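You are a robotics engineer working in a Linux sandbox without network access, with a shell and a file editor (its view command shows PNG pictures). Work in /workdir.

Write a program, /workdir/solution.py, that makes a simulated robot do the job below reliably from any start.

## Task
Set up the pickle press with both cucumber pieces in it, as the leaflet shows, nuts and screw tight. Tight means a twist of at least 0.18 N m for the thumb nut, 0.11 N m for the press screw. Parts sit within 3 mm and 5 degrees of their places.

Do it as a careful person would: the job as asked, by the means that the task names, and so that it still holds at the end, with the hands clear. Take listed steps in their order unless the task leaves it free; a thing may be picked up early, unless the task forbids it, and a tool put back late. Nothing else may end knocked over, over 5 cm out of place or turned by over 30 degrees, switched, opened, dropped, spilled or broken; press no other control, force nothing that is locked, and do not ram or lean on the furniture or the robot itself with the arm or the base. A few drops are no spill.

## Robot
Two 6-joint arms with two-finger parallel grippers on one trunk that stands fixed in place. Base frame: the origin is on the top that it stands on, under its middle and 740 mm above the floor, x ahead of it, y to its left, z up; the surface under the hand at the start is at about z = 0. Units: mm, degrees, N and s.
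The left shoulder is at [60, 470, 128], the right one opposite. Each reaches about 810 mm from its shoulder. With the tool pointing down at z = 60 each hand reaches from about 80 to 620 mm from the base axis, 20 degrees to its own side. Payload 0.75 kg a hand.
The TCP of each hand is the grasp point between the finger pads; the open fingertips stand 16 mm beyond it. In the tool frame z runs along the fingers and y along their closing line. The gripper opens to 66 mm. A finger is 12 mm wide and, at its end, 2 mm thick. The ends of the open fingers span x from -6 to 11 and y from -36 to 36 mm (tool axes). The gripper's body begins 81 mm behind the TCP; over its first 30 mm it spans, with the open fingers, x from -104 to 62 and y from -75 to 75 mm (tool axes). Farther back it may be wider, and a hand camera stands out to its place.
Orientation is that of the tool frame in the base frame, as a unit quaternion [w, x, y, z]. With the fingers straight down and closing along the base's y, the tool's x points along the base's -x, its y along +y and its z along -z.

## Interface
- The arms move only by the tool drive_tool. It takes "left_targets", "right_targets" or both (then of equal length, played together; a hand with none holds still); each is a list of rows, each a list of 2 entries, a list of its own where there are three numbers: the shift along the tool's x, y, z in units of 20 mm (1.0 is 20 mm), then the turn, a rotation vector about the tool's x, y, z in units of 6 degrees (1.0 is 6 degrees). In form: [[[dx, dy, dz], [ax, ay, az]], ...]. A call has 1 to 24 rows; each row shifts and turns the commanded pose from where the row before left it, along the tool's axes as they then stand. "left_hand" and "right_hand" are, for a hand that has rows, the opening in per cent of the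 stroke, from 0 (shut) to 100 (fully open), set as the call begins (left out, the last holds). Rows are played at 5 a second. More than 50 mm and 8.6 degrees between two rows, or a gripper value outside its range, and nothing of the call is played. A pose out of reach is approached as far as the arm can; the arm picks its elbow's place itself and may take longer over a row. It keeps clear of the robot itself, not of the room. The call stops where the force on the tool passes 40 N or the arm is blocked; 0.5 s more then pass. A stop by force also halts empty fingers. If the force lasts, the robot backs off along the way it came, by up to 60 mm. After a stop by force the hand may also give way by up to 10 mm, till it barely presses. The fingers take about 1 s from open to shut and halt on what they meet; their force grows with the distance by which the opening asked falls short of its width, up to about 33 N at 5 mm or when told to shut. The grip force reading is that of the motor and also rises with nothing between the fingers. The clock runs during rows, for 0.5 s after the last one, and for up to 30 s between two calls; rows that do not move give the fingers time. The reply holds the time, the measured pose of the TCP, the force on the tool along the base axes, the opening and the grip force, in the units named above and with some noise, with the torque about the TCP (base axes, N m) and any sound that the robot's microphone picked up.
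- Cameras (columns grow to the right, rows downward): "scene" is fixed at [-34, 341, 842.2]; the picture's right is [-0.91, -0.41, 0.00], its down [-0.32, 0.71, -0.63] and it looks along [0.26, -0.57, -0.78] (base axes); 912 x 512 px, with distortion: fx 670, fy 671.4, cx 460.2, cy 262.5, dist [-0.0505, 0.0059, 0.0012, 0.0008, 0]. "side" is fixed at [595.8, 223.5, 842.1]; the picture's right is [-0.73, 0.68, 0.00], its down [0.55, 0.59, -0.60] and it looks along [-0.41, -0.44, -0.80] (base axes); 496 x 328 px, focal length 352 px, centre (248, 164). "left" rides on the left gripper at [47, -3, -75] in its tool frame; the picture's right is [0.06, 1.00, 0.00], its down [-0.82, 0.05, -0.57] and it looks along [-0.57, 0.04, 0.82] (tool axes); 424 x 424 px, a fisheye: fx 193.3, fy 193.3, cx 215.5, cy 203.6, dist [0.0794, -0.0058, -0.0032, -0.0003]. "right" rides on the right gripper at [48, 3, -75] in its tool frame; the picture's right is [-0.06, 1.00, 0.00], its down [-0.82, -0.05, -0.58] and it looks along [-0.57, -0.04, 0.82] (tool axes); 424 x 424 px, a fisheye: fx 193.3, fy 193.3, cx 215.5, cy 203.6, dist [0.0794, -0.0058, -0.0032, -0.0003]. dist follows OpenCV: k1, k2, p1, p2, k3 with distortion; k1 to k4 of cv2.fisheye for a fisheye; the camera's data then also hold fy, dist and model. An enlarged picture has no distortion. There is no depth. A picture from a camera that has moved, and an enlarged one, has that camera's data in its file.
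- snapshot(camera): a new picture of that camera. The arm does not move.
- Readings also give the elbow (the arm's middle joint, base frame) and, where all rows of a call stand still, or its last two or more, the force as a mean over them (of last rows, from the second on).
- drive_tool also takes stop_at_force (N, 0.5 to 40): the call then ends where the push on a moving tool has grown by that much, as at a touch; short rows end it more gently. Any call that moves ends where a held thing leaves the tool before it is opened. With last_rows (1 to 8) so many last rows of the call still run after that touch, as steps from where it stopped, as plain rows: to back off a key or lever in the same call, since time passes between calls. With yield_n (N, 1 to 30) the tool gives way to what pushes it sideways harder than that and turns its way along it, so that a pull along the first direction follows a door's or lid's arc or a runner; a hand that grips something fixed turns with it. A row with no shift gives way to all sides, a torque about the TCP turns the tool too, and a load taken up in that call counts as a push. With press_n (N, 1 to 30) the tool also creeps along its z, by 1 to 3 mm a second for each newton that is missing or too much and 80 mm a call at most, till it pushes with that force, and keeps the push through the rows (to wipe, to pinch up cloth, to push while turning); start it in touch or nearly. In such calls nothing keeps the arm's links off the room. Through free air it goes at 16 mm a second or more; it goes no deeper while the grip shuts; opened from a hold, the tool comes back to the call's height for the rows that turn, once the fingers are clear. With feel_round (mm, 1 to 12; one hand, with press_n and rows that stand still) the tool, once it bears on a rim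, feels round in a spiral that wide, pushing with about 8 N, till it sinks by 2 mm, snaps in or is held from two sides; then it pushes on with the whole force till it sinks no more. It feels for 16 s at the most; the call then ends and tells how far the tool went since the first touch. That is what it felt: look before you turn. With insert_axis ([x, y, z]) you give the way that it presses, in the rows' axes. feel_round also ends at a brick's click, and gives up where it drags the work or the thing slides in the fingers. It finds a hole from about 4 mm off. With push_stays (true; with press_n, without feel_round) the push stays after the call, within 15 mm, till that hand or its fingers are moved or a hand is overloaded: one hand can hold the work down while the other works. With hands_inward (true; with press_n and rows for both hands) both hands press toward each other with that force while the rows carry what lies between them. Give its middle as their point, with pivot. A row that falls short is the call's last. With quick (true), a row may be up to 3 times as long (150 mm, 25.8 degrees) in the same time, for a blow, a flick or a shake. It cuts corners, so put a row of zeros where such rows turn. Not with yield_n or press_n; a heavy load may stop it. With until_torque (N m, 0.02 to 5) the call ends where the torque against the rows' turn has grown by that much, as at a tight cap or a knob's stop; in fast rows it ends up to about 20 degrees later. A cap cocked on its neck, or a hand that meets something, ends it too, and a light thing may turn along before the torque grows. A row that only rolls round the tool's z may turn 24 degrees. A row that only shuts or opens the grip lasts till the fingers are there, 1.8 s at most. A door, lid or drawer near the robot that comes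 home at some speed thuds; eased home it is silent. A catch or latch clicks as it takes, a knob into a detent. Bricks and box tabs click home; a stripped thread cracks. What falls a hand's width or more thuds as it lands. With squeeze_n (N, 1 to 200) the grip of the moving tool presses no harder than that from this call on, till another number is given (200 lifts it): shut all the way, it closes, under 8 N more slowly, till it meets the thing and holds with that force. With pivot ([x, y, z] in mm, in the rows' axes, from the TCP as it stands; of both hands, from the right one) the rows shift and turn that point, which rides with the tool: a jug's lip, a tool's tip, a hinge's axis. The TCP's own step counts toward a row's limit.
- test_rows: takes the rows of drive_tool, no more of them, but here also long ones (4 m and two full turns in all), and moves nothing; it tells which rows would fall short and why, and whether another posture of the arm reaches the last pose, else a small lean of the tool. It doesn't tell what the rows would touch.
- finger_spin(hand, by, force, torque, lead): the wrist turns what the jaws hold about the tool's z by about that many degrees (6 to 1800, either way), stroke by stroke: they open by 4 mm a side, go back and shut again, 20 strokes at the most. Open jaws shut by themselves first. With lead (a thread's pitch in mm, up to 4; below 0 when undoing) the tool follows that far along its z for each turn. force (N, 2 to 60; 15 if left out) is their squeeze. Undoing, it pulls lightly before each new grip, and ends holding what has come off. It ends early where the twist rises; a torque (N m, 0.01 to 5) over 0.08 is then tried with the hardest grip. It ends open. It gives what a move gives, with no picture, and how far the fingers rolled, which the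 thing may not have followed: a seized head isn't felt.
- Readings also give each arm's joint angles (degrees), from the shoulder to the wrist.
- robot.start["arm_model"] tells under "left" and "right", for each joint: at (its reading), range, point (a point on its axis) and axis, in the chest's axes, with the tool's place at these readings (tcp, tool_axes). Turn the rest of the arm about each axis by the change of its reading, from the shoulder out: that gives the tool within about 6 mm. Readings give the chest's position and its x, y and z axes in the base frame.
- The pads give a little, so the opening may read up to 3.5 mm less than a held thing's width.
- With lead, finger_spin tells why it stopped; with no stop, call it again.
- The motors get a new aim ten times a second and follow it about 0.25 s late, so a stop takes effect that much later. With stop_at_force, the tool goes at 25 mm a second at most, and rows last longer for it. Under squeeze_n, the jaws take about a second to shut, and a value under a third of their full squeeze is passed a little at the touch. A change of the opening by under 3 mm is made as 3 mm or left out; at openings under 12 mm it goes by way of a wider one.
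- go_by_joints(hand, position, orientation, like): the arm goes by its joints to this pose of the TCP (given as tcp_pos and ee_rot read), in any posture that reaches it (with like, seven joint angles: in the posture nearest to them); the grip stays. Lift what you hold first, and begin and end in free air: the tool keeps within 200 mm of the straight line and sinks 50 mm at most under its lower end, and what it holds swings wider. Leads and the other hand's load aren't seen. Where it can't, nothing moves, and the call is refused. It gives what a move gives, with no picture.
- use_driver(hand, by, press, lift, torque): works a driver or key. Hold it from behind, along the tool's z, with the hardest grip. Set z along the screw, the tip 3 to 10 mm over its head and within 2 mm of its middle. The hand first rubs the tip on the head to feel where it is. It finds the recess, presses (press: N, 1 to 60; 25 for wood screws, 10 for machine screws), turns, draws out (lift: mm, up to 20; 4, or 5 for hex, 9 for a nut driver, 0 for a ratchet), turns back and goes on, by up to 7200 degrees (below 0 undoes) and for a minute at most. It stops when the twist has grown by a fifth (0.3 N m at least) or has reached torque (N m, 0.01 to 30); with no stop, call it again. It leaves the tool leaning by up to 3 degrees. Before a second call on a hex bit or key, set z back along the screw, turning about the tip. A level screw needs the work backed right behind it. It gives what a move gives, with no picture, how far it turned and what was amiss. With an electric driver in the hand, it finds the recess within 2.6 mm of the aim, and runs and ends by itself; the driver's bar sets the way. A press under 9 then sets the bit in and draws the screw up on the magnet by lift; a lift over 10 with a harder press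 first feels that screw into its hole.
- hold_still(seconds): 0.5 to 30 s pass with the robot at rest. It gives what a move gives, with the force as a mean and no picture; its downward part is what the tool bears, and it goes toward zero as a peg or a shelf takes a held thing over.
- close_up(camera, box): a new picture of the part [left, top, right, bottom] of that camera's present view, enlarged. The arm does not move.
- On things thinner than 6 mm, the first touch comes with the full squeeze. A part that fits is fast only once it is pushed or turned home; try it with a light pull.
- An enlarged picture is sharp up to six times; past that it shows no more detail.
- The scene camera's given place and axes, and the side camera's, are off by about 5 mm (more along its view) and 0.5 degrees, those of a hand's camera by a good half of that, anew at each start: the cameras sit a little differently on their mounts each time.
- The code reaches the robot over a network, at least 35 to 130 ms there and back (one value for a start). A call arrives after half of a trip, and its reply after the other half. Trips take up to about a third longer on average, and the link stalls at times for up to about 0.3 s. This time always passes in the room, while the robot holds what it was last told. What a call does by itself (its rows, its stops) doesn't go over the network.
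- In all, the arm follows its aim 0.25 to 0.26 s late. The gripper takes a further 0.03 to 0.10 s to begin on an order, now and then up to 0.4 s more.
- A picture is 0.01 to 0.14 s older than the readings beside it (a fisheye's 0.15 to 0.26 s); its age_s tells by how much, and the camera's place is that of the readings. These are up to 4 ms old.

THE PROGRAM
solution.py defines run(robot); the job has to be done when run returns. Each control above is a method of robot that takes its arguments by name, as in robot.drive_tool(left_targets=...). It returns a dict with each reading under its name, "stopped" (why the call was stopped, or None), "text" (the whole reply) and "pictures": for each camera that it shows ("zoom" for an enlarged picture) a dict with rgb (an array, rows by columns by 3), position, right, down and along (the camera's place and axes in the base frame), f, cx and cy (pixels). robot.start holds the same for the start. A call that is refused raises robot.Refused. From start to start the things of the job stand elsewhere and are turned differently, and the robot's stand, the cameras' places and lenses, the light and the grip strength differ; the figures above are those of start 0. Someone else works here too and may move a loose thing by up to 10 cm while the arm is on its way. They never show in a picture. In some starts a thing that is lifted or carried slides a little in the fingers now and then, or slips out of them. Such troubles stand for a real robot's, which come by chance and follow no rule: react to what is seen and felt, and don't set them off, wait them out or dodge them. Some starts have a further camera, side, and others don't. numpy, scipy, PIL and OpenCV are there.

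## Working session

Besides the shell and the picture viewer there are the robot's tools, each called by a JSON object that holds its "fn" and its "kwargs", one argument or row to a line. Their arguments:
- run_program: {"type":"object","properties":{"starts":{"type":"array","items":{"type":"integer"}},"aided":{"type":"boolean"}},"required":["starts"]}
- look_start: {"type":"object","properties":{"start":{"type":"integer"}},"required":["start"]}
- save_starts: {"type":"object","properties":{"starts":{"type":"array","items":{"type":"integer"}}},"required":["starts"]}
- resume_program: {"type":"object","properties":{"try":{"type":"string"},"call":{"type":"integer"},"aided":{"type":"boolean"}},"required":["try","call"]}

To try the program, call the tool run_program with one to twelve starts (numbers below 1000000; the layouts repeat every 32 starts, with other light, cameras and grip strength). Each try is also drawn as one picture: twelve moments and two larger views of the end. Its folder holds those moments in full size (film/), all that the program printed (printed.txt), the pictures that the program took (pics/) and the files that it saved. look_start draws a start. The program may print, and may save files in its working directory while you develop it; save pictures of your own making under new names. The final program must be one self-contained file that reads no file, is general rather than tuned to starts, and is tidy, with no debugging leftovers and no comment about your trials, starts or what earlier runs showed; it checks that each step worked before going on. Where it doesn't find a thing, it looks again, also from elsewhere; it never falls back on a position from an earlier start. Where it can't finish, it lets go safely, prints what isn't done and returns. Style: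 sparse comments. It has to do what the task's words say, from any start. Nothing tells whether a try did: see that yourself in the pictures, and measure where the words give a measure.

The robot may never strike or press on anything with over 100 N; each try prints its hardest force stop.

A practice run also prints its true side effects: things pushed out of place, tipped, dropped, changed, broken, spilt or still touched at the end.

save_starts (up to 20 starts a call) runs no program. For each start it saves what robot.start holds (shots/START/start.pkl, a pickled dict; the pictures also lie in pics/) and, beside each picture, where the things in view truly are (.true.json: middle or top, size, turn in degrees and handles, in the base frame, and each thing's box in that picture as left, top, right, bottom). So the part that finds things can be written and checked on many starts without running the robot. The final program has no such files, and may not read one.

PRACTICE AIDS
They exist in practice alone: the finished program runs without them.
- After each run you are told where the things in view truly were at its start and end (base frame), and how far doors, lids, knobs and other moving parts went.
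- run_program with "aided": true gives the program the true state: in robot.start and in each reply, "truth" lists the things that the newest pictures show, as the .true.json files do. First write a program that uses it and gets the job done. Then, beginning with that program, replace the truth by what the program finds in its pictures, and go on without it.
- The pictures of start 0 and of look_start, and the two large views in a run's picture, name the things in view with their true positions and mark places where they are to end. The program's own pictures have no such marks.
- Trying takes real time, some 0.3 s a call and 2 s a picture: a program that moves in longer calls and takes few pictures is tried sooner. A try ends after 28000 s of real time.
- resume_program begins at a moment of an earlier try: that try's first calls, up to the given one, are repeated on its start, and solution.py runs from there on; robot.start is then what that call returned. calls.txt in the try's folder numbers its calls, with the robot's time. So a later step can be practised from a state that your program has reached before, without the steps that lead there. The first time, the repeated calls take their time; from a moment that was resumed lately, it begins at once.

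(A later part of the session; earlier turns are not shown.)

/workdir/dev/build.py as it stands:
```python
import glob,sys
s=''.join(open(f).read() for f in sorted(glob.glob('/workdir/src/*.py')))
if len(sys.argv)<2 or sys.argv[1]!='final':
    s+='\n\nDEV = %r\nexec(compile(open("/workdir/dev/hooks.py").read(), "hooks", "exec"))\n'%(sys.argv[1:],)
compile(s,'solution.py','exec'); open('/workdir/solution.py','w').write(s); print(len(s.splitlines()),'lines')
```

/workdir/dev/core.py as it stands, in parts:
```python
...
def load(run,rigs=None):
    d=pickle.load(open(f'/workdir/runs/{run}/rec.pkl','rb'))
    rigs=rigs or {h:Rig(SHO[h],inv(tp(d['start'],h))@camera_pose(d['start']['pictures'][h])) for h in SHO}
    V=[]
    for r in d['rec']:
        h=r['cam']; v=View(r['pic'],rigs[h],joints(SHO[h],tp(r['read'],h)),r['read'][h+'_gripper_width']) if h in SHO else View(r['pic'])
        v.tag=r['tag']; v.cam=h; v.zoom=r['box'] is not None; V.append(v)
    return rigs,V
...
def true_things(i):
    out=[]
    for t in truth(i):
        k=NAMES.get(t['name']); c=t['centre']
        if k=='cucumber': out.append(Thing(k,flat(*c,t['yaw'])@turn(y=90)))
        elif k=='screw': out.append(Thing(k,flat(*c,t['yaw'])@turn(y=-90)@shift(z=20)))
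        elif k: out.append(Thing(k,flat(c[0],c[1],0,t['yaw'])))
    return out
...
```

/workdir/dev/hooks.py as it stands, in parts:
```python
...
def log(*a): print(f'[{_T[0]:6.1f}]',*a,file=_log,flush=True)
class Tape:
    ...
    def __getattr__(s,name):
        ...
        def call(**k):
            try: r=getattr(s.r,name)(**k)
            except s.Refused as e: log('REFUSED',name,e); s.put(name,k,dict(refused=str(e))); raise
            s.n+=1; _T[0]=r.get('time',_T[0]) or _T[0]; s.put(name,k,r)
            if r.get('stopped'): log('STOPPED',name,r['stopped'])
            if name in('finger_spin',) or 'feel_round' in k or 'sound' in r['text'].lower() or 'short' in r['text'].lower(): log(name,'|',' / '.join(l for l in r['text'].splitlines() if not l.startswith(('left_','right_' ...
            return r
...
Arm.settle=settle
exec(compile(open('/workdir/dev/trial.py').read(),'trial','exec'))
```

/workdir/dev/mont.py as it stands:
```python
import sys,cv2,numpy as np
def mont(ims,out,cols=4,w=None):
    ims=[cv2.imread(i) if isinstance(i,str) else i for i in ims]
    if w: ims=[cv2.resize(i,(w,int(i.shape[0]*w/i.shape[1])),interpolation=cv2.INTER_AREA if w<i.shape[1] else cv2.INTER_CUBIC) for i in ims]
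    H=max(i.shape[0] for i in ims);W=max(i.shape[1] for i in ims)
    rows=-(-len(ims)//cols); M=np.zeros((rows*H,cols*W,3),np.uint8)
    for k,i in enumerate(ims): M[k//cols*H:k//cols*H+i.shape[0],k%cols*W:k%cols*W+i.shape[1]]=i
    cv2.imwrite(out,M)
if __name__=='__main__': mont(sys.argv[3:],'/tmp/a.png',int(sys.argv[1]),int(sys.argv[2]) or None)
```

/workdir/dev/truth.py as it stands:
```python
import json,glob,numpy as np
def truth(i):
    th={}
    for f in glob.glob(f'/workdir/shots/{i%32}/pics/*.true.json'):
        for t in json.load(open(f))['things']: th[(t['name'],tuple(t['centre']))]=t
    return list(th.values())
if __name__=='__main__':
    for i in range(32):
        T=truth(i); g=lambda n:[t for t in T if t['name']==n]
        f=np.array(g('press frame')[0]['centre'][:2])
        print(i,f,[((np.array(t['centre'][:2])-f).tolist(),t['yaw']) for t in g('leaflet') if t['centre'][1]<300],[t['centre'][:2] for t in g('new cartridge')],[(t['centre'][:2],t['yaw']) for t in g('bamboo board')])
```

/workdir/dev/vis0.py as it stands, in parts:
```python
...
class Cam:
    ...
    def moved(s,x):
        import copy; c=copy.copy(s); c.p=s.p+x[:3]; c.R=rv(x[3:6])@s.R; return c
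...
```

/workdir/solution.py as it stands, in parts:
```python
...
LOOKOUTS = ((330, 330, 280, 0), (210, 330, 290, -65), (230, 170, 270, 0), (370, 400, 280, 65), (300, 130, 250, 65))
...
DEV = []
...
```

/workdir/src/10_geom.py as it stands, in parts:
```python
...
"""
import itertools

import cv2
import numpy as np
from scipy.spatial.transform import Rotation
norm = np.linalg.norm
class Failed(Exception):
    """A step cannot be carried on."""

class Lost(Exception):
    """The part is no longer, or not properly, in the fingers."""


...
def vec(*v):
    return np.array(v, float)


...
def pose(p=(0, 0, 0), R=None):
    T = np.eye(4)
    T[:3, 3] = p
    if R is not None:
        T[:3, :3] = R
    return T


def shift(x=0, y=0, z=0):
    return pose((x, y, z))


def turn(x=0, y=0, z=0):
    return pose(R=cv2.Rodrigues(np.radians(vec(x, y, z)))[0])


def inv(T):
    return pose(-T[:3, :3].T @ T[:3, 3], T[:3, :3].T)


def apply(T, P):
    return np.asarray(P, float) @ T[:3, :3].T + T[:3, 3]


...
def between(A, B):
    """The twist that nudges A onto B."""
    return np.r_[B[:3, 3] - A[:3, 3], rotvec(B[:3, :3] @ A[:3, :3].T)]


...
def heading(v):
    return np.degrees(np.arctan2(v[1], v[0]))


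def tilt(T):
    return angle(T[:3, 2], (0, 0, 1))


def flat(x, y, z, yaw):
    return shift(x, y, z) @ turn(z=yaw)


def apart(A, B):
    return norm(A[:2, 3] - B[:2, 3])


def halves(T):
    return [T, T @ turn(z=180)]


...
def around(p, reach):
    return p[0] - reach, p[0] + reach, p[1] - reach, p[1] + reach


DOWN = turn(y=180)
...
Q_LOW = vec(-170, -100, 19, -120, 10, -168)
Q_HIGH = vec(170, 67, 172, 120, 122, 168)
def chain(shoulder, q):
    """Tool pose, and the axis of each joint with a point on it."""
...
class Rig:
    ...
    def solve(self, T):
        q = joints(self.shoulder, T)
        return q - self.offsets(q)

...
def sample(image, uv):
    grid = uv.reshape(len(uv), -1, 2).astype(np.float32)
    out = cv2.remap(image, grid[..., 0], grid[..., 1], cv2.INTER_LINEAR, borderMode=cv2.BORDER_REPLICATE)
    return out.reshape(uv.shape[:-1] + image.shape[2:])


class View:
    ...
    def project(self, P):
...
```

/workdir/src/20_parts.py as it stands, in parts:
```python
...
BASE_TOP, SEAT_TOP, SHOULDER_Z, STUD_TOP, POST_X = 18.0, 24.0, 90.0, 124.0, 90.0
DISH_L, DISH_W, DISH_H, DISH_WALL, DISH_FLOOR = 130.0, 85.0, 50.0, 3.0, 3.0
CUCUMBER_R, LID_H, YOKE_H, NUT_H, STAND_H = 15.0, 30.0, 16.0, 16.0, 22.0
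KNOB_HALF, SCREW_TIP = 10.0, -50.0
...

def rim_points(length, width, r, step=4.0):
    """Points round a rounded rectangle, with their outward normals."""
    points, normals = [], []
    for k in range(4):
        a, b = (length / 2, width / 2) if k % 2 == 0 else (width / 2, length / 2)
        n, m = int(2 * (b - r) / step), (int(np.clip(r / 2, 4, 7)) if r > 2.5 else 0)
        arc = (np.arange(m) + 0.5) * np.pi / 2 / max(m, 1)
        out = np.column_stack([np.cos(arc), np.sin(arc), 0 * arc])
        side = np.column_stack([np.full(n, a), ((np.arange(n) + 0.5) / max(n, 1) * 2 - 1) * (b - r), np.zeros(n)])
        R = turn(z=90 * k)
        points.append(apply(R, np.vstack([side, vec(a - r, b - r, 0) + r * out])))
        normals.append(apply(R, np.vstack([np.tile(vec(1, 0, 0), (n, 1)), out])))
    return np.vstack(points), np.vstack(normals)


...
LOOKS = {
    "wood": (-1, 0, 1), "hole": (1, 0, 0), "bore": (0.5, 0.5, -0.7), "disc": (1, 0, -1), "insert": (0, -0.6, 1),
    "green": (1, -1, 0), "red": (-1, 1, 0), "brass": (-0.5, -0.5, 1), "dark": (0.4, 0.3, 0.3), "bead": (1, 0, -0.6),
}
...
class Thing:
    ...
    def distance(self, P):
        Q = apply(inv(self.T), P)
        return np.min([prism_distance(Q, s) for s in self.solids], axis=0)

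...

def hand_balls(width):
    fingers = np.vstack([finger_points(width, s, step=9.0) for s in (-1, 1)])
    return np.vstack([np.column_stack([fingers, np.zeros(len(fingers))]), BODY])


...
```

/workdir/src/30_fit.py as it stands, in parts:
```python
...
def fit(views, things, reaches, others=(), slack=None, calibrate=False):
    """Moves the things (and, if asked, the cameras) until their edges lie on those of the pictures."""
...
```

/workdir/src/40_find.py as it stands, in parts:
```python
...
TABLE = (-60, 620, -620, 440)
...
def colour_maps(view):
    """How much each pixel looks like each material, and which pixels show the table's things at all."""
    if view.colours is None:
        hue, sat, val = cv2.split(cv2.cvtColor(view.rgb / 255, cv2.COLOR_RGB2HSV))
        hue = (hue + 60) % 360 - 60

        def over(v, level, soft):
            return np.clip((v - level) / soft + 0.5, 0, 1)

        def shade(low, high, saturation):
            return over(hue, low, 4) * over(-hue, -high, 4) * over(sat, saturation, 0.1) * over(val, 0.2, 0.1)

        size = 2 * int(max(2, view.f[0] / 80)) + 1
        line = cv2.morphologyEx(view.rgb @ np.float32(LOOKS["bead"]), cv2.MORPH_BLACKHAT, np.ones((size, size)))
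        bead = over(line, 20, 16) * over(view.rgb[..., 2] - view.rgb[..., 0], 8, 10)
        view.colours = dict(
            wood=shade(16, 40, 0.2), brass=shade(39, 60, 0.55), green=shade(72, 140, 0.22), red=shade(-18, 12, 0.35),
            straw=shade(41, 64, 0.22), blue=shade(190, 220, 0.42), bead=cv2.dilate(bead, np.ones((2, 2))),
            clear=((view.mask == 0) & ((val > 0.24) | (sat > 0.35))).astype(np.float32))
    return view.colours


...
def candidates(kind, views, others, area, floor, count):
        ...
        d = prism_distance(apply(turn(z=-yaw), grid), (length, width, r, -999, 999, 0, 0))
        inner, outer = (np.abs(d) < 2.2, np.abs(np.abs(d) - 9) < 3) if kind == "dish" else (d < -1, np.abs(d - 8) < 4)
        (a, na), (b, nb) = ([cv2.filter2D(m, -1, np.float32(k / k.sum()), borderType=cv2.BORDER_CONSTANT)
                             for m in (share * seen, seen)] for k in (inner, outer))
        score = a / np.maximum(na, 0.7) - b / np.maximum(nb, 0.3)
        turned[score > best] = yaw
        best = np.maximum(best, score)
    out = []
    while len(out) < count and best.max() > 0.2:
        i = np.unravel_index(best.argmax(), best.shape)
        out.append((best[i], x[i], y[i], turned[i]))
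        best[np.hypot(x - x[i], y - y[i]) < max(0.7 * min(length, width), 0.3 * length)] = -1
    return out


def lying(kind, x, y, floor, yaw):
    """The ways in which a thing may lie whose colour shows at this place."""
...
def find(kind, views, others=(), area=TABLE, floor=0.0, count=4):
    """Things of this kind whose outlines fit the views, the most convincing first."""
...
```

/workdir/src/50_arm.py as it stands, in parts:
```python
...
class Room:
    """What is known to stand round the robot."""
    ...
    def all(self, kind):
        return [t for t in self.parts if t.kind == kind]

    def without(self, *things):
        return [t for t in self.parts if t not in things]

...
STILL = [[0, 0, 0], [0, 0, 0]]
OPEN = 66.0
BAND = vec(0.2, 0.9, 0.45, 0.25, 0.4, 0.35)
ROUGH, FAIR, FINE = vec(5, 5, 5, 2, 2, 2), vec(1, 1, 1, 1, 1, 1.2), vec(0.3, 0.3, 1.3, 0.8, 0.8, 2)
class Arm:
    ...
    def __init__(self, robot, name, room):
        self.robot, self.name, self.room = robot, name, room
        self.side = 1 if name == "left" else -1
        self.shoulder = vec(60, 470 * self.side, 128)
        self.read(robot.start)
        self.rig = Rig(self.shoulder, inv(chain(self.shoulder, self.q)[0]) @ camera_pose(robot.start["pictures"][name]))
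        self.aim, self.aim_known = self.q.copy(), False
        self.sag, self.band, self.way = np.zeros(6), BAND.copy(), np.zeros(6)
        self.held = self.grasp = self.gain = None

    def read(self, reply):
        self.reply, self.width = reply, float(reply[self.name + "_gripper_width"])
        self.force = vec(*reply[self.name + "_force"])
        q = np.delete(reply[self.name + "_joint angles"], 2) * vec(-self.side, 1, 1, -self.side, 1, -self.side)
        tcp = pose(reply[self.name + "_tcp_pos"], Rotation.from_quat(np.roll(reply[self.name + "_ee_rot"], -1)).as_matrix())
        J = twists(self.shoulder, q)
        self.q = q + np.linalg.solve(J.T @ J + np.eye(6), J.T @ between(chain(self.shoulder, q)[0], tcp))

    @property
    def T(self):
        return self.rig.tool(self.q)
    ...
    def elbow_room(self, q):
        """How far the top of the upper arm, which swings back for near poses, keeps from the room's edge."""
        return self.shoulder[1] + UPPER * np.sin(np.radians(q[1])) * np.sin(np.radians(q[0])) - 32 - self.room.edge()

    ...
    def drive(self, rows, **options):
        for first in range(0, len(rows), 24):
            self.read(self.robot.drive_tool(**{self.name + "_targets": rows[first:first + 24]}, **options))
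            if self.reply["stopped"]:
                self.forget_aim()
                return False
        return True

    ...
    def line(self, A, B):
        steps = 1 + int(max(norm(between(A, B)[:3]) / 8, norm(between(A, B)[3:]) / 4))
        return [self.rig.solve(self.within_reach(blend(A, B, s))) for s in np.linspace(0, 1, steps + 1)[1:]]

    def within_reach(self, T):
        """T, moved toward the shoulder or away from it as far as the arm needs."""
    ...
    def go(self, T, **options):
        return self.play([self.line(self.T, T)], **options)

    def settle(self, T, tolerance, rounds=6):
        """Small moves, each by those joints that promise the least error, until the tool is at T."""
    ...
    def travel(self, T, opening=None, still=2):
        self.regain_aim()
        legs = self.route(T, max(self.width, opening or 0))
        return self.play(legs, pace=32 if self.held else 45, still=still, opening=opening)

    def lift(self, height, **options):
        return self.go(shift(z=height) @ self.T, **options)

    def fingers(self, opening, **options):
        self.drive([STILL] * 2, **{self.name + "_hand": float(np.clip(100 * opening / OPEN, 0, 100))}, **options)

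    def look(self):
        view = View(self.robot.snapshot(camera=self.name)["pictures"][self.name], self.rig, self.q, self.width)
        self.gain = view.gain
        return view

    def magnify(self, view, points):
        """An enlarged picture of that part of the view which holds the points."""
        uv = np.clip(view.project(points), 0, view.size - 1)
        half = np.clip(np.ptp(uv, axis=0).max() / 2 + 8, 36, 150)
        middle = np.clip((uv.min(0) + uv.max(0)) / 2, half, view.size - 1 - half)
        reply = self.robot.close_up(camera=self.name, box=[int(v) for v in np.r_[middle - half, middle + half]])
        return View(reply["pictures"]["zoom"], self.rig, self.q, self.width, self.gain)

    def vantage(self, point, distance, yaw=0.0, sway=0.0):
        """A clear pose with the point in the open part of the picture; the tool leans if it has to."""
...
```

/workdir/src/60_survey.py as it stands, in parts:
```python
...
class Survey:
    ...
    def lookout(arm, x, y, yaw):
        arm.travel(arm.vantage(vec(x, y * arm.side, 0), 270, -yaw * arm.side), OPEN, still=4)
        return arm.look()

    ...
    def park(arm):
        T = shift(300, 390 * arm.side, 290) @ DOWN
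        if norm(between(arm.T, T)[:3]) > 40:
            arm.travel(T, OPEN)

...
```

View /tmp/a.png

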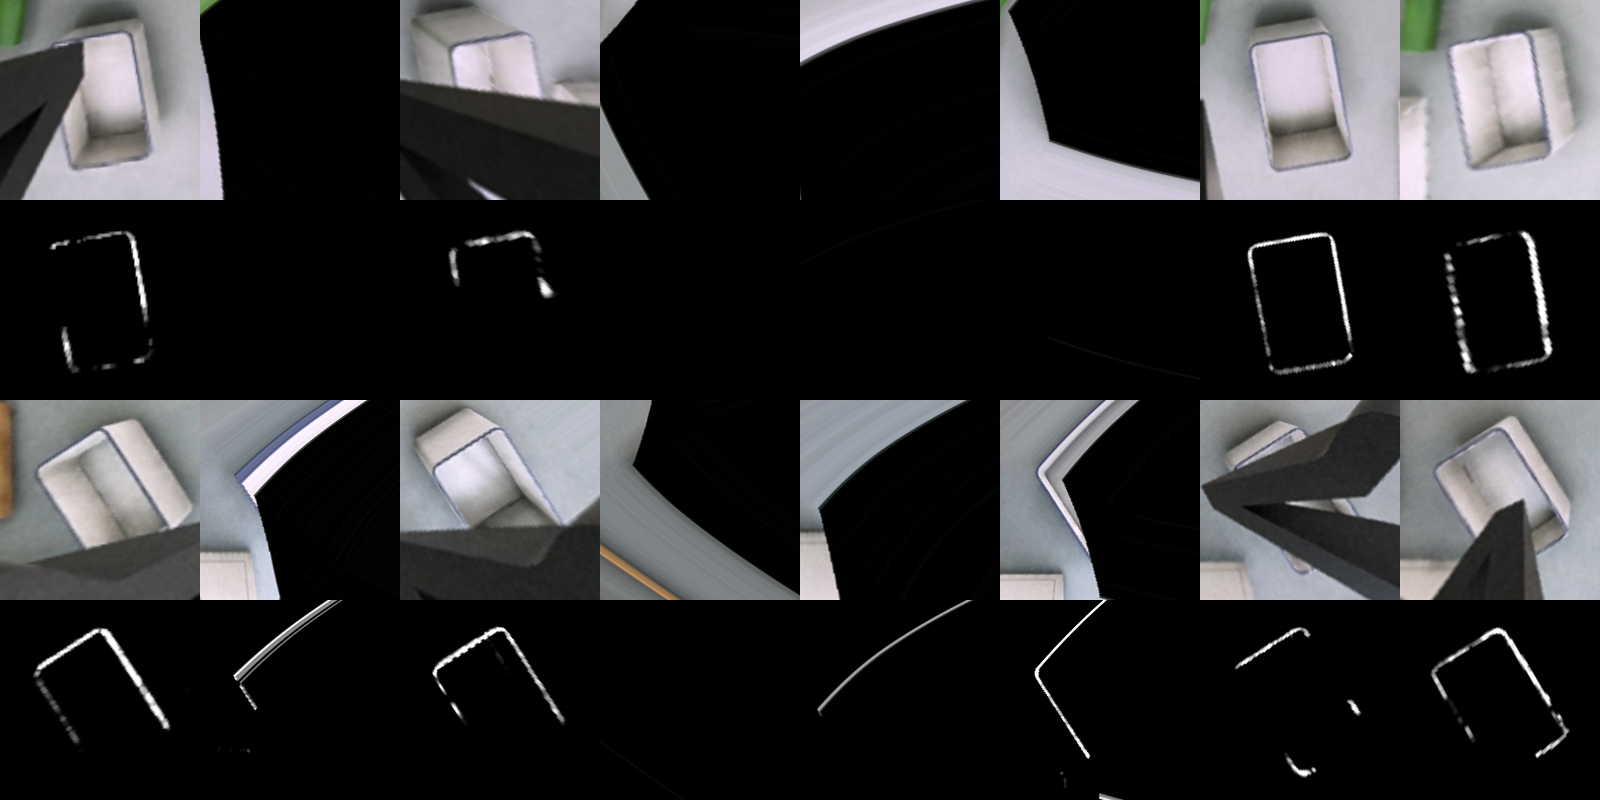

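```bash
cd /workdir && python3 - <<'E'
p='/workdir/src/40_find.py'; s=open(p).read()
s=s.replace('''        line = cv2.morphologyEx(view.rgb @ np.float32(LOOKS["bead"]), cv2.MORPH_BLACKHAT, np.ones((size, size)))
        bead = over(line, 20, 16) * over(view.rgb[..., 2] - view.rgb[..., 0], 8, 10)
''','''        red, blue = view.rgb[..., 0], view.rgb[..., 2]
        dark, cool = (cv2.morphologyEx(v, cv2.MORPH_BLACKHAT, np.ones((size, size))) for v in (red, red - blue))
        bead = over(dark, 14, 12) * over(cool, 8, 6) * over(blue - red, 0, 10)
''')
s=s.replace("best.max() > 0.2:","best.max() > 0.15:")
open(p,'w').write(s)
p='/workdir/src/10_geom.py'; s=open(p).read()
s=s.replace('''class Lost(Exception):
    """The part is no longer, or not properly, in the fingers."""''','''class Retry(Exception):
    """The part is not where it was thought to be; its step begins again."""''')
open(p,'w').write(s)
p='/workdir/src/50_arm.py'; s=open(p).read()
s=s.replace('''        self.read(robot.start)
        self.rig =''','''        self.held = self.grasp = self.gain = None
        self.read(robot.start)
        self.rig =''')
s=s.replace('''np.zeros(6), BAND.copy(), np.zeros(6)
        self.held = self.grasp = self.gain = None
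''','''np.zeros(6), BAND.copy(), np.zeros(6)
''')
s=s.replace('''J.T @ between(chain(self.shoulder, q)[0], tcp))
''','''J.T @ between(chain(self.shoulder, q)[0], tcp))
        if self.held:
            self.held.T = self.T @ inv(self.grasp)
''')
open(p,'w').write(s)
E
cat > src/70_plan.py <<'E'


# ---------------------------------------------------------------- choosing grips

HOVER = 50.0
LEANS = ((0, 0), (16, 3), (-16, 3), (28, 6), (-28, 6))


class Grip:
    """The tool's pose in the part's frame, the opening to come with and the width that is gripped."""

    def __init__(self, G, opening, width, cost=0.0, lean=0.0):
        self.G, self.opening, self.width, self.cost, self.lean = G, opening, width, cost, lean


def pinch(x, y, z, yaw, lean):
    """The tool from above with its fingertips at this place, leaning about the closing line."""
    return flat(x, y, z + 0.09 * abs(lean), yaw) @ DOWN @ shift(z=-4) @ turn(y=lean) @ shift(z=-12)


def standing(screw):
    return screw.T[2, 2] > 0.8


def grips_of(thing):
    kind, rounds = thing.kind, range(0, 360, 20)
    if kind == "screw" and standing(thing):
        return [Grip(pinch(0, 0, 2 - KNOB_HALF, yaw, 0), 60, 40) for yaw in rounds]
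    if kind == "screw":
        level = inv(thing.T) @ flat(*thing.p, heading(-thing.T[:3, 2]) + 180)
        return [Grip(level @ DOWN @ turn(y=-lean) @ shift(-3, 0, -8), 60, 40, abs(lean - 28) / 5)
                for lean in (14, 21, 28, 35)] + [
            Grip(level @ turn(z=yaw) @ DOWN @ turn(y=lean) @ shift(-3, 0, -8), 60, 40, 3 + cost, 90)
            for yaw in (0, 180) for lean, cost in LEANS]
    grips = []
    for lean, cost in LEANS:
        if kind == "dish":
            walls = [(x, s * (DISH_W - DISH_WALL) / 2, 0, abs(x) / 10) for s in (-1, 1) for x in (-20, 0, 20)]
            walls += [(s * (DISH_L - DISH_WALL) / 2, 0, 90, 12) for s in (-1, 1)]
            grips += [Grip(pinch(x, y, DISH_H - 24, yaw + flip, lean), 26, DISH_WALL, cost + more, lean)
                      for x, y, yaw, more in walls for flip in (0, 180)]
        elif kind == "cucumber":
            level = inv(thing.T) @ flat(*thing.p, heading(thing.T[:3, 2]))
            grips += [Grip(level @ turn(x=roll) @ pinch(x, 0, -7, flip, lean), opening, 30,
                           cost + abs(x) / 6 + abs(roll) / 5 + (48 - opening) / 3, lean)
                      for x in (0, -25, 25) for flip in (0, 180) for roll, opening in ((0, 48), (0, 38), (15, 40), (-15, 40))]
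        elif kind == "yoke":
            grips += [Grip(turn(z=flip) @ pinch(x, 0, 3, 0, lean), 52, 34, cost + abs(x + 20) / 8, lean)
                      for x in (-45, -20, 0, 20, 45) for flip in (0, 180)]
        else:
            grips += [Grip(pinch(0, 0, 12 if kind == "lid" else 3, yaw, lean), 46, 28, cost, lean) for yaw in rounds]
    return grips


def awkwardness(arm, T, opening, skip):
    """What speaks against a pose of the hand; None if it cannot be taken."""
    if not arm.reaches(T) or not arm.reaches(shift(z=6) @ T):
        return None
    q = arm.rig.solve(T)
    balls = arm.balls(q, hand_balls(opening))
    gaps, body = arm.room.gaps(balls, skip), balls[balls[:, 3] > 0]
    tight = min(gaps[:-1].min(), (body[:, 2] - body[:, 3]).min() - 6)
    if tight < 0.5:
        return None
    limits = np.minimum(q - Q_LOW, Q_HIGH - q)
    return (max(0, 12 - tight) ** 2 / 8 + max(0, 15 - gaps[-1]) / 4 + np.maximum(0, 12 - limits).sum() / 3
            + max(0, 15 - arm.elbow_room(q)) / 4 + abs(q[5]) / 90)


class Move:
    def __init__(self, cost, arm, grip, goal):
        self.cost, self.arm, self.grip, self.goal, self.final = cost, arm, grip, goal, True


def pick_options(arms, thing):
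    options = []
    for arm, grip in itertools.product(arms, grips_of(thing)):
        cost = awkwardness(arm, thing.T @ grip.G, grip.opening, [thing])
        if cost is not None:
            options.append((cost + grip.cost, arm, grip))
    return sorted(options, key=lambda o: o[0])


def best_move(options, goals, skip):
    best = None
    for cost, arm, grip in options:
        if best and cost > best.cost:
            break
        for goal in goals:
            more = awkwardness(arm, goal @ grip.G, grip.width + 7, skip)
            if more is not None and (best is None or cost + more < best.cost):
                best = Move(cost + more, arm, grip, goal)
    return best


def free_spots(room, thing):
    """Places on the table, within both arms' reach if may be, where the thing has room; the best first."""
    skin, spots = thing.skin(), []
    base = lying(thing.kind, 0, 0, 0, 0)[0].T if thing.kind in ("cucumber", "screw") else pose()
    if thing.kind == "cucumber":
        base = shift(z=-1) @ base
    turns = (0,) if thing.kind == "nut" else range(0, 360, 30)
    for x, y in itertools.product(range(130, 450, 25), range(-400, 260, 25)):
        poses = [flat(x, y, 0, yaw) @ base for yaw in turns]
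        balls = np.array([np.column_stack([apply(T, skin), np.zeros(len(skin))]) for T in poses])
        for T, gap in zip(poses, room.gaps(balls, [thing]).min(0)):
            if gap > 9:
                spots.append((max(0, 40 - gap) / 3 + apart(T, thing.T) / 150, T))
    return sorted(spots, key=lambda s: s[0])


def plan(arms, room, thing, goals, usable):
    """The next move of a part: straight to one of its goals, or to a spot from where that can be done."""
    options = pick_options(arms, thing)
    direct = best_move([o for o in options if usable(o[2])], goals, [thing])
    if direct and direct.cost < 22:
        return direct
    placers = [a for a in arms if any(a.reaches(goal @ grip.G) for goal in goals for grip in grips_of(thing) if usable(grip))]
    pickers, here, best, tried = {o[1] for o in options}, thing.T, direct, 0
    for cost, spot in free_spots(room, thing):
        if not all(any(150 < norm(spot[:2, 3] - a.shoulder[:2]) < 610 for a in group) for group in (pickers, placers)):
            continue
        thing.T = spot
        first = best_move(options[:30], [spot], [thing])
        second = first and best_move([o for o in pick_options(placers, thing) if usable(o[2])], goals, [thing])
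        thing.T, tried = here, tried + bool(first)
        if second and (best is None or 12 + cost + first.cost + second.cost < best.cost):
            best = first
            best.cost, best.final = 12 + cost + first.cost + second.cost, False
        if tried > (12 if best else 200):
            break
    if best is None:
        raise Failed(f"no hand can bring the {thing.kind} to its place")
    return best
E
cat > src/80_handle.py <<'E'


# ---------------------------------------------------------------- picking and placing

IN_HAND = vec(1.5, 0.8, 1.0, 2.0, 2.0, 2.0)
SLID = vec(6, 1.5, 6, 6, 15, 6)


class Handler(Survey):
    """Takes parts from where they lie to where they belong."""

    def __init__(self, robot):
        super().__init__(robot)
        self.placed = []

    def use(self, arm):
        for other in self.arms:
            if other is not arm:
                self.park(other)

    def refit(self, views, thing, reaches=(8, 4, 2, 1.2), sigma=None):
        """Fits the thing anew near its pose; if its outline is not there, the pose stays as it was."""
        before, usual = thing.T, thing.sigma
        thing.sigma = usual if sigma is None else sigma
        fit(views, [thing], reaches, self.room.parts)
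        thing.sigma = usual
        if thing.support < 0.5 or thing.seen < 12:
            thing.T = before
            return False
        return True

    def spot(self, thing, views, area):
        """Looks for a loose part in these views."""
        others = self.room.without(thing)
        for found in find(thing.kind, views, others, area)[:1]:
            if found.support > 0.5:
                thing.T, thing.sigma = found.T, found.sigma
                return True
        return False

    def search(self, thing, arm):
        """Looks for a part that has gone: near its last place first, then all over the table."""
        for yaw in (0, 70, -70):
            T = arm.vantage(thing.p * (1, 1, 0), 240, yaw)
            if T is not None:
                arm.travel(T, OPEN, still=4)
                if self.spot(thing, [arm.look()], around(thing.p, 200)):
                    return
        for seeker in sorted(self.arms, key=lambda a: a is not arm):
            self.use(seeker)
            if self.spot(thing, [self.lookout(seeker, *place) for place in LOOKOUTS], TABLE):
                return
        raise Failed(f"the {thing.kind} was not found")

    def refresh(self, view, but):
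        """Follows the loose things in a view that may have been moved."""
        for thing in self.room.without(self.room.frame, *self.placed, *but):
            uv = view.project(apply(thing.T, thing.skin()))
            if (view.inside(uv) & (sample(view.mask, uv[:, None])[:, 0] == 0)).mean() > 0.7 and apart(view.T, thing.T) < 260:
                trial = Thing(thing.kind, thing.T, thing.sigma)
                fit([view], [trial], (4, 2), self.room.without(thing))
                if trial.support < 0.35:
                    self.spot(thing, [view], around(thing.p, 140))

    def close_look(self, arm, thing):
        wide = arm.look()
        return [wide, arm.magnify(wide, apply(thing.T, thing.skin()))]

    def pick(self, arm, thing, grip):
        self.use(arm)
        planned = thing.T
        arm.travel(arm.within_reach(thing.T @ grip.G @ shift(z=-HOVER)), OPEN, still=4)
        views = self.close_look(arm, thing)
        if not self.refit(views, thing):
            if not self.spot(thing, views[:1], around(thing.p, 150)):
                self.search(thing, arm)
            raise Retry
        self.refresh(views[0], [thing])
        T = thing.T @ grip.G
        if apart(planned, thing.T) > 6 or awkwardness(arm, T, grip.opening, [thing]) is None:
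            raise Retry
        above = arm.within_reach(T @ shift(z=-min(HOVER, apply(thing.T, thing.skin())[:, 2].max() - T[2, 3] + 22)))
        arm.go(above, opening=grip.opening)
        arm.settle(above, FAIR * (1, 1, 3, 2, 2, 2), 3)
        arm.go(T, pace=15)
        if not arm.aim_known or norm(between(arm.T, T)[:3]) > 7 or not arm.settle(T, FAIR, 3) and arm.T[2, 3] > T[2, 3] + 3:
            arm.go(arm.within_reach(T @ shift(z=-HOVER)), learn=False)
            raise Retry
        arm.fingers(0)
        if not self.holds(arm, grip):
            self.let_go(arm, grip)
            raise Retry
        inside = inv(arm.T) @ thing.T
        inside[1, 3] -= apply(inside, grip.G[:3, 3])[1]
        arm.held, arm.grasp = thing, inv(inside)
        if thing in self.placed:
            self.placed.remove(thing)

    @staticmethod
    def holds(arm, grip):
        return grip.width - 8 < arm.width < grip.width + 5

    def let_go(self, arm, grip, room=12.0):
        """Opens the fingers and draws them off the part."""
        arm.held = None
        arm.fingers(max(grip.width, arm.width) + room)
        arm.go(arm.within_reach(arm.T @ shift(z=-HOVER)), pace=25, learn=False)

    def lose(self, arm, grip):
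        thing = arm.held
        arm.held = None
        arm.fingers(OPEN)
        self.search(thing, arm)
        raise Retry

    def inspect(self, arm, grip):
        """Measures how the part sits in the fingers; returns the wide view."""
        thing = arm.held
        if not self.holds(arm, grip):
            self.lose(arm, grip)
        views, trials = self.close_look(arm, thing), []
        for sigma, reaches in ((IN_HAND, (3, 1.5, 1)), (SLID, (12, 7, 4, 2, 1))):
            trials.append(Thing(thing.kind, thing.T, sigma))
            trials[-1].axes = arm.T[:3, :3]
            fit(views, trials[-1:], reaches)
        seen = trials[trials[1].seen > 1.15 * trials[0].seen]
        if seen.support > 0.4:
            thing.T, arm.grasp = seen.T, inv(seen.T) @ arm.T
        elif grip.width < 8:
            self.lose(arm, grip)
        return views[0]

    def carry(self, arm, grip, goal, height):
        """Takes the held part to this height over a goal and looks at it there."""
        arm.lift(12, pace=15, learn=False, still=1)
        for _ in range(3):
            if not self.holds(arm, grip):
                self.lose(arm, grip)
            if arm.travel(arm.within_reach(shift(z=height) @ goal @ arm.grasp), still=4):
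                break
        return self.inspect(arm, grip)

    def lower(self, arm, goal, above, tolerance, beyond=3.0):
        """Lines the part up just over its goal and lets it down; tells by how much it stays too high."""
        T = goal @ arm.grasp
        arm.go(shift(z=above) @ T, pace=15)
        arm.settle(shift(z=above) @ T, tolerance)
        arm.go(shift(z=-beyond) @ T, pace=6, learn=False)
        return arm.held.p[2] - goal[2, 3]

    def set_aside(self, arm, grip, goal):
        thing = arm.held
        self.refresh(self.carry(arm, grip, goal, 25), [thing])
        self.lower(arm, goal, 8, ROUGH / 2, 2)
        self.let_go(arm, grip)
        thing.T = goal

    def bring(self, thing, goals, put, usable=lambda grip: True):
        """Moves the thing until put, which sets it down and checks it, is content."""
        for _ in range(10):
            try:
                move = plan(self.arms, self.room, thing, goals(), usable)
                self.pick(move.arm, thing, move.grip)
                if not move.final:
                    self.set_aside(move.arm, move.grip, move.goal)
                elif put(move.arm, move.grip, move.goal):
                    self.placed.append(thing)
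                    return
            except Retry:
                continue
        raise Failed(f"the {thing.kind} could not be put in its place")
E
cat > src/90_steps.py <<'E'


# ---------------------------------------------------------------- the leaflet's steps

FOLLOW = vec(6, 6, 1.5, 0.3, 0.3, 3)
SEATED = vec(4, 4, 4, 3, 3, 4)


class Job(Handler):
    def one(self, kind):
        return self.room.all(kind)[0]

    def follow_frame(self, views):
        """Refits the frame as this hand sees it from here; what is built on it goes along. Gives the change."""
        frame = self.room.frame
        before = frame.T
        self.refit(views, frame, (6, 3, 1.5, 1), FOLLOW)
        change = frame.T @ inv(before)
        for thing in self.placed:
            thing.T = change @ thing.T
        return change

    def check(self, arm, thing, goal, sigma=SEATED):
        """Looks at a part that has been set down, and tells how far off its goal it lies."""
        arm.go(arm.within_reach(shift(z=20) @ arm.T), opening=OPEN, still=4)
        views = self.close_look(arm, thing)
        goal = self.follow_frame(views[:1]) @ goal
        if not self.refit(views, thing, sigma=sigma):
            self.search(thing, arm)
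        return between(goal, thing.T)

    def seat_dish(self):
        dish = self.one("dish")

        def put(arm, grip, goal):
            goal = self.follow_frame([self.carry(arm, grip, goal, 25)]) @ goal
            self.lower(arm, goal, 10, FAIR * 0.7)
            self.let_go(arm, grip, 18)
            off = self.check(arm, dish, goal)
            return norm(off[:2]) < 2.8 and off[2] < 2.5 and norm(off[3:]) < 3

        self.bring(dish, lambda: halves(self.room.frame.T @ shift(z=BASE_TOP)), put)

    def load_cucumbers(self):
        dish = self.one("dish")
        for cucumber in self.room.all("cucumber"):
            def goals():
                first = [apply(inv(dish.T), t.p)[1] for t in self.placed if t.kind == "cucumber"]
                sides = [-np.copysign(1, first[0])] if first else [-1, 1]
                return [dish.T @ shift(0, 17 * s, DISH_FLOOR + CUCUMBER_R + 1) @ turn(x=s * roll) @ turn(z=flip) @ turn(y=90)
                        for s in sides for roll in (5, 20, 35) for flip in (0, 180)]

            def put(arm, grip, goal):
                goal = self.follow_frame([self.carry(arm, grip, goal, 62)]) @ goal
                self.lower(arm, goal, 50, FAIR * 1.3, 1)
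                self.let_go(arm, grip, 5)
                self.check(arm, cucumber, goal, vec(8, 8, 3, 4, 4, 8))
                x, y, z = apply(inv(dish.T), cucumber.p)
                return abs(x) < 20 and abs(y) < 30 and z < DISH_FLOOR + CUCUMBER_R + 5

            self.bring(cucumber, goals, put)

    def lay_lid(self):
        dish, lid = self.one("dish"), self.one("lid")

        def put(arm, grip, goal):
            goal = self.follow_frame([self.carry(arm, grip, goal, 35)]) @ goal
            self.lower(arm, goal, 22, FAIR * 0.7)
            self.let_go(arm, grip)
            off = self.check(arm, lid, goal)
            return norm(off[:2]) < 3 and off[2] < 4 and norm(off[3:]) < 5

        self.bring(lid, lambda: halves(dish.T @ shift(z=DISH_FLOOR + 2 * CUCUMBER_R)), put)

    def fit_yoke(self):
        yoke = self.one("yoke")

        def put(arm, grip, goal):
            goal = self.follow_frame([self.carry(arm, grip, goal, 55)]) @ goal
            self.lower(arm, goal, STUD_TOP - SHOULDER_Z + 4, FINE * (1, 1, 1, 0.7, 0.7, 0.12))
            self.let_go(arm, grip)
            off = self.check(arm, yoke, goal)
            return norm(off[:2]) < 3 and off[2] < 3 and norm(off[3:]) < 3

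        self.bring(yoke, lambda: halves(self.room.frame.T @ shift(z=SHOULDER_Z)), put)
E
cat >> dev/hooks.py <<'E'
E
python3 - <<'E'
p='/workdir/dev/hooks.py'; s=open(p).read()
s=s.replace("exec(compile(open('/workdir/dev/trial.py')",'''def wrap(cls,name,say):
    f=getattr(cls,name) if cls else globals()[name]
    def g(*a,**k):
        try: r=f(*a,**k)
        except Exception as e: log('!!',name,type(e).__name__,e,traceback.extract_tb(e.__traceback__)[-1].lineno); raise
        m=say(r,*a,**k)
        if m is not None: log(m)
        return r
    if cls: setattr(cls,name,staticmethod(g) if isinstance(cls.__dict__.get(name),staticmethod) else g)
    else: globals()[name]=g
def _p(t): return f"{t.kind} {t.p} h{heading(t.T[:3,2 if t.kind in('cucumber','screw') else 0]):.1f} t{tilt(t.T):.1f} s{t.support:.2f}/{t.seen}"
wrap(None,'plan',lambda m,arms,room,t,*a:f'PLAN {t.kind} {t.p} {m.arm.name} final={m.final} cost {m.cost:.1f} lean {m.grip.lean} G {m.grip.G[:3,3]} goal {m.goal[:3,3]}')
wrap(Handler,'refit',lambda r,s,v,t,*a,**k:f'  refit #{s.robot.n} {r} {_p(t)}')
wrap(Handler,'spot',lambda r,s,t,*a:f'  spot #{s.robot.n} {r} {_p(t)}')
wrap(Handler,'pick',lambda r,s,arm,t,g:f'  picked #{s.robot.n} w {arm.width} off {between(inv(g.G),inv(arm.grasp))}')
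wrap(Handler,'inspect',lambda r,s,arm,g:f'  inspect #{s.robot.n} w {arm.width} off {between(inv(g.G),inv(arm.grasp))}')
wrap(Handler,'lower',lambda r,s,arm,goal,*a,**k:f'  lower #{s.robot.n} {between(goal,arm.held.T)} F {arm.force}')
wrap(Job,'check',lambda r,s,*a,**k:f'  check #{s.robot.n} {r}')
def checkpoint(job,name):
    pickle.dump({a.name:a.rig.x for a in job.arms},open('rigs.pkl','wb'))
    parts=job.room.parts; job.arms[0].drive([STILL])
    st=dict(parts=[dict(vars(t)) for t in parts],placed=[parts.index(t) for t in job.placed],n=job.robot.n,
        arms=[{k:(dict(vars(v)) if k=='rig' else parts.index(v) if k=='held' and v else v) for k,v in vars(a).items() if k not in('robot','room')} for a in job.arms])
    pickle.dump(st,open(f'ck_{name}.pkl','wb')); log('== checkpoint',name,'call',job.robot.n)
def restore(robot,path):
    st=pickle.load(open(path,'rb')); new=lambda c,d:(lambda o:(vars(o).update(d),o)[1])(c.__new__(c))
    job=Job.__new__(Job); job.robot=robot; job.room=room=Room(); job.views=[]; room.parts=[new(Thing,d) for d in st['parts']]; room.frame=room.all('frame')[0]
    job.placed=[room.parts[i] for i in st['placed']]; job.arms=[]; robot.n=st['n']
    for d in st['arms']:
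        a=new(Arm,d); a.rig=new(Rig,d['rig']); a.robot=robot; a.room=room; job.arms.append(a)
        if a.held is not None: a.held=room.parts[a.held]
    return job
exec(compile(open('/workdir/dev/trial.py')''')
s=s.replace("if name in('finger_spin',) or 'feel_round' in k or 'sound' in r['text'].lower() or 'short' in r['text'].lower(): log(name,'|',' / '.join(l for l in r['text'].splitlines() if not l.startswith(('left_','right_','chest','time'))))",
"""odd=[l for l in r['text'].splitlines() if not l.startswith(('left_','right_','chest','time','hardest press','left joints allow','right joints allow'))]
            if odd and name not in('snapshot','close_up'): log('  >',name,s.n,'|',' / '.join(odd))""")
open(p,'w').write(s)
E
cat > dev/trial.py <<'E'
STEPS=['survey','seat_dish','load_cucumbers','lay_lid','fit_yoke','tighten_nuts','stand_screw','drive_screw']
def run(robot):
    """DEV = [last step] or [last step, run to resume, checkpoint]"""
    t0=time.time(); robot=Tape(robot); steps=STEPS[:STEPS.index(DEV[0])+1] if DEV else STEPS
    if len(DEV)>1: job=restore(robot,f'/workdir/runs/{DEV[1]}/ck_{DEV[2]}.pkl'); steps=steps[steps.index(DEV[2])+1:]
    else: job=Job(robot)
    try:
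        for name in steps:
            getattr(job,name)()
            if name=='survey':
                for a in job.arms: log(a.name,a.rig.x)
                for t in job.room.parts: log(_p(t),round(float(t.score),2))
            checkpoint(job,name)
        for a in job.arms: job.park(a)
    except Exception: log(traceback.format_exc())
    log('wall',round(time.time()-t0))
E
python3 dev/build.py fit_yoke
cat > /tmp/t.py <<'E'
import sys; sys.path.insert(0,'/workdir/dev')
from core import *
for i in range(0,32,3):
    class R: start=pickle.load(open(f'shots/{i}/start.pkl','rb'))
    job=Job(R); room=job.room; room.parts=true_things(i); room.frame=room.all('frame')[0]
    out=[]
    def bring(thing,goals,put,usable=lambda g:True):
        for k in range(3):
            t0=time.time()
            try: m=plan(job.arms,room,thing,goals(),usable)
            except Failed as e: out.append(f'{thing.kind} FAIL'); thing.T=goals()[0]; break
            out.append(f'{thing.kind[:3]}:{m.arm.name[0]}{"" if m.final else "*"} c{m.cost:.0f} l{m.grip.lean} ({time.time()-t0:.0f}s)'); thing.T=m.goal
            if m.final: break
        job.placed.append(thing)
    job.bring=bring
    for s in ('seat_dish','load_cucumbers','lay_lid','fit_yoke'): getattr(job,s)()
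    print(i,room.frame.p[:2],' | '.join(out),flush=True)
E
python3 /tmp/t.py
```

```text
1433 lines
0 [ 395. -170.] dis:r c4 l-16 (0s) | cuc:r c17 l0 (2s) | cucumber FAIL | lid:r c1 l0 (0s) | yok:r c1 l0 (0s)
3 [345. -70.] dis:l c6 l-16 (0s) | cuc:l c18 l0 (1s) | cucumber FAIL | lid:r c1 l0 (0s) | yok:r c1 l0 (0s)
Still running in the background as job /tmp/bash_jobs.1000/7e08ea2a5708 (pid 2265).
```

```bash
cd /workdir && kill -- -$(cat /tmp/bash_jobs.1000/7e08ea2a5708/pid); cat > src/70_plan.py <<'E'


# ---------------------------------------------------------------- choosing grips

HOVER = 50.0
LEANS = ((0, 0), (16, 4), (-16, 4), (28, 8), (-28, 8))

# G is the tool's pose in the part's frame; a grip that is not final serves only to move the part elsewhere.
Grip = namedtuple("Grip", "G opening width cost final")
Move = namedtuple("Move", "cost arm grip goal final")


def pinch(x, y, z, yaw, lean):
    """The tool from above with its fingertips at this place, leaning about the closing line."""
    return flat(x, y, z + 0.09 * abs(lean), yaw) @ DOWN @ shift(z=-4) @ turn(y=lean) @ shift(z=-12)


def standing(thing):
    return thing.T[2, 2] > 0.8


def unrolled(thing):
    """The pose of a lying cucumber or screw with its y axis level."""
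    axis = thing.T[:3, 2]
    if thing.kind == "cucumber":
        return flat(*thing.p, heading(axis)) @ turn(y=tilt(thing.T))
    if thing.kind == "screw" and not standing(thing):
        return flat(*thing.p, heading(-axis)) @ turn(y=-tilt(thing.T))
    return thing.T


def grips_of(thing):
    kind, rounds, grips = thing.kind, range(0, 360, 20), []
    if kind == "screw" and standing(thing):
        return [Grip(pinch(0, 0, 2 - KNOB_HALF, yaw, 0), 60, 40, 0, True) for yaw in rounds]
    for lean, cost in LEANS:
        if kind == "dish":
            walls = [(x, s * (DISH_W - DISH_WALL) / 2, 0, abs(x) / 10) for s in (-1, 1) for x in (-20, 0, 20)]
            walls += [(s * (DISH_L - DISH_WALL) / 2, 0, 90, 12) for s in (-1, 1)]
            grips += [Grip(pinch(x, y, DISH_H - 24, yaw + flip, lean), 26, DISH_WALL, cost + more, True)
                      for x, y, yaw, more in walls for flip in (0, 180)]
        elif kind == "cucumber":
            grips += [Grip(turn(y=-90) @ turn(x=roll) @ pinch(x, 0, -7, flip, lean), opening, 30,
                           cost + abs(x) / 6 + abs(roll) / 5 + (48 - opening) / 3, True)
                      for x in (0, -25, 25) for flip in (0, 180) for roll, opening in ((0, 48), (0, 38), (15, 40), (-15, 40))]
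        elif kind == "yoke":
            grips += [Grip(turn(z=flip) @ pinch(x, 0, 3, 0, lean), 52, 34, cost + abs(x - 20) / 8, True)
                      for x in (-45, -20, 0, 20, 45) for flip in (0, 180)]
        elif kind == "screw":
            grips += [Grip(turn(y=90) @ turn(z=yaw) @ DOWN @ turn(y=lean) @ shift(-3, 0, -8), 60, 40,
                           cost if yaw == 0 or lean <= 0 else (28 - lean) / 4, yaw == 180 and lean > 0) for yaw in (0, 180)]
        else:
            grips += [Grip(pinch(0, 0, 12 if kind == "lid" else 3, yaw, lean), 46, 28, cost, kind == "lid" or lean == 0)
                      for yaw in rounds]
    return grips


def awkwardness(arm, T, opening, skip, comfort=12.0):
    """What speaks against a pose of the hand; infinite if it cannot be taken."""
    if not arm.reaches(T) or not arm.reaches(shift(z=6) @ T):
        return np.inf
    q = arm.rig.solve(T)
    balls = arm.balls(q, hand_balls(opening))
    gaps, body = arm.room.gaps(balls, skip), balls[balls[:, 3] > 0]
    tight = min(gaps[:-1].min(), (body[:, 2] - body[:, 3]).min() - 6)
    if tight < 0.5:
        return np.inf
    limits = np.minimum(q - Q_LOW, Q_HIGH - q)
    return (18 * max(0, 1 - tight / comfort) ** 2 + max(0, 15 - gaps[-1]) / 4 + np.maximum(0, 12 - limits).sum() / 3
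            + max(0, 15 - arm.elbow_room(q)) / 4 + abs(q[5]) / 90)


def free_spots(room, thing):
    """Places on the table where the thing has room, the best first."""
    skin, spots = thing.skin(), []
    base = {"cucumber": shift(z=CUCUMBER_R) @ turn(y=90), "screw": shift(z=21) @ turn(y=-90)}.get(thing.kind, pose())
    turned = [turn(z=yaw) @ base for yaw in ((0,) if thing.kind == "nut" else range(0, 360, 30))]
    balls = np.array([np.column_stack([apply(T, skin), np.zeros(len(skin))]) for T in turned])
    for x, y in itertools.product(range(130, 450, 25), range(-400, 260, 25)):
        for T, gap in zip(turned, room.gaps(balls + (x, y, 0, 0), [thing]).min(0)):
            if gap > 9:
                spots.append((max(0, 40 - gap) / 3 + norm(thing.p[:2] - (x, y)) / 150, shift(x, y) @ T))
    return sorted(spots, key=lambda s: s[0])


def plan(arms, room, thing, goals):
    """The next move of a part: straight to one of its goals, or to a spot from where that can be done."""
    thing.T = unrolled(thing)
    skip, comfort = (room.all("cucumber"), 3) if thing.kind == "cucumber" else ([thing], 12)
    starts, ends, moves = [], [], []
    for arm, grip in itertools.product(arms, grips_of(thing)):
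        start = grip.cost + awkwardness(arm, thing.T @ grip.G, grip.opening, [thing])
        costs = [awkwardness(arm, goal @ grip.G, grip.width + 7, skip, comfort) for goal in goals if grip.final] or [np.inf]
        starts.append((start, arm, grip))
        ends.append((min(costs) + grip.cost, arm, grip))
        moves.append(Move(start + min(costs), arm, grip, goals[np.argmin(costs)], True))
    best = min(moves, key=lambda m: m.cost)
    starts, ends = (sorted((o for o in options if o[0] < np.inf), key=lambda o: o[0])[:40] for options in (starts, ends))

    def cheapest(options, spot):
        found = np.inf, None, None
        for cost, arm, grip in options:
            if cost < found[0] and norm(spot[:2, 3] - arm.shoulder[:2]) < 680:
                found = min(found, (cost + awkwardness(arm, spot @ grip.G, grip.opening, [thing]), arm, grip),
                            key=lambda o: o[0])
        return found

    if starts and ends and best.cost > 18 + ends[0][0]:
        tried = 0
        for cost, spot in free_spots(room, thing):
            if tried > 40 or 14 + cost + starts[0][0] + ends[0][0] > best.cost:
                break
            second = cheapest(ends, spot)[0]
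            first, arm, grip = cheapest(starts, spot) if second < np.inf else (np.inf, None, None)
            tried += first < np.inf
            best = min(best, Move(14 + cost + first + second, arm, grip, spot, False), key=lambda m: m.cost)
    if best.cost == np.inf:
        raise Failed(f"no hand can bring the {thing.kind} to its place")
    return best
E
python3 - <<'E'
p='/workdir/src/10_geom.py'; s=open(p).read()
s=s.replace("import itertools\n","import itertools\nfrom collections import namedtuple\nfrom functools import lru_cache\n")
open(p,'w').write(s)
p='/workdir/src/20_parts.py'; s=open(p).read()
s=s.replace("def hand_balls(width):","@lru_cache(maxsize=64)\ndef hand_balls(width):").replace("def rim_points(","@lru_cache(maxsize=None)\ndef rim_points(")
open(p,'w').write(s)
p='/workdir/src/80_handle.py'; s=open(p).read()
s=s.replace("def bring(self, thing, goals, put, usable=lambda grip: True):","def bring(self, thing, goals, put):").replace("goals(), usable)","goals())")
s=s.replace("[thing]) is None:","[thing]) == np.inf:")
open(p,'w').write(s)
p='/workdir/src/90_steps.py'; s=open(p).read()
s=s.replace("shift(0, 17 * s,","shift(0, 18.5 * s,").replace("for roll in (5, 20, 35)","for roll in (8, 22, 36)")
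open(p,'w').write(s)
p='/workdir/dev/hooks.py'; s=open(p).read()
s=s.replace("lean {m.grip.lean} G","lean {180-tilt(t.T@m.grip.G):.0f} G")
open(p,'w').write(s)
E
python3 dev/build.py fit_yoke
cat > dev/plantest.py <<'E'
import sys; sys.path.insert(0,'/workdir/dev')
from core import *
for i in map(int,sys.argv[1:]):
    class R: start=pickle.load(open(f'/workdir/shots/{i}/start.pkl','rb'))
    job=Job(R); room=job.room; room.parts=true_things(i); room.frame=room.all('frame')[0]
    out=[]
    def bring(thing,goals,put):
        for k in range(3):
            t0=time.time()
            try: m=plan(job.arms,room,thing,goals())
            except Failed as e: out.append(f'{thing.kind} FAIL'); thing.T=goals()[0]; break
            out.append(f'{thing.kind[:2]}:{m.arm.name[0]}{"" if m.final else "*"}{m.cost:.0f}/{180-tilt(thing.T@m.grip.G):.0f}'+(f' ({time.time()-t0:.0f}s)' if time.time()-t0>6 else '')); thing.T=m.goal
            if m.final: break
        job.placed.append(thing)
    job.bring=bring
    for s in ('seat_dish','load_cucumbers','lay_lid','fit_yoke','tighten_nuts','stand_screw','drive_screw'):
        if hasattr(job,s): getattr(job,s)()
    print(i,room.frame.p[:2].astype(int),' '.join(out),flush=True)
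E
timeout 200 python3 dev/plantest.py 0 1 2 3 9 11
```

```text
1422 lines
0 [ 395 -170] di:r5/16 cucumber FAIL cucumber FAIL li:r1/0 yo:r1/0
1 [295 -70] di:l1/0 cucumber FAIL cucumber FAIL li:r1/0 yo:r1/0
2 [345 -70] di:l3/0 cucumber FAIL cucumber FAIL li:r6/0 yo:r1/0
3 [345 -70] di:l7/16 cucumber FAIL cucumber FAIL li:r1/0 yo:r1/0
9 [ 345 -170] di:r1/0 cucumber FAIL cucumber FAIL li:r1/0 yo:l13/28
11 [ 395 -170] di:r7/16 cucumber FAIL cucumber FAIL li:r1/0 yo:r1/0
```

```bash
cd /workdir && cat > /tmp/t.py <<'E'
import sys; sys.path.insert(0,'/workdir/dev')
from core import *
dish=Thing('dish',pose()); c=Thing('cucumber',pose())
for y in (16,17,18.5):
  for w in (30,35,37):
    print(y,w,[round(float(dish.distance(apply(shift(0,y,19)@turn(x=roll)@pinch(0,0,-7,0,0),hand_balls(w)[:-14,:3])).min()),1) for roll in (8,15,20,25,30,36)])
E
python3 /tmp/t.py
```

```text
16 30 [-1.0, 2.3, 3.6, -0.4, 0.6, 0.3]
16 35 [-1.3, -0.1, 2.6, 0.4, 0.2, -1.1]
16 37 [-0.7, -1.1, 1.7, 1.0, -0.3, -1.3]
17 30 [-1.0, 1.3, 3.6, -0.1, -0.4, 0.3]
17 35 [-0.7, -1.1, 1.6, -0.6, 0.2, -1.1]
17 37 [-1.0, -1.1, 0.7, 0.3, -0.3, -1.3]
18.5 30 [-1.3, -0.2, 2.4, 1.4, -1.1, 0.3]
18.5 35 [-1.5, -1.4, 0.1, -0.9, 0.2, -1.1]
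18.5 37 [-0.5, -1.4, -0.8, -1.2, -0.3, -1.3]
```

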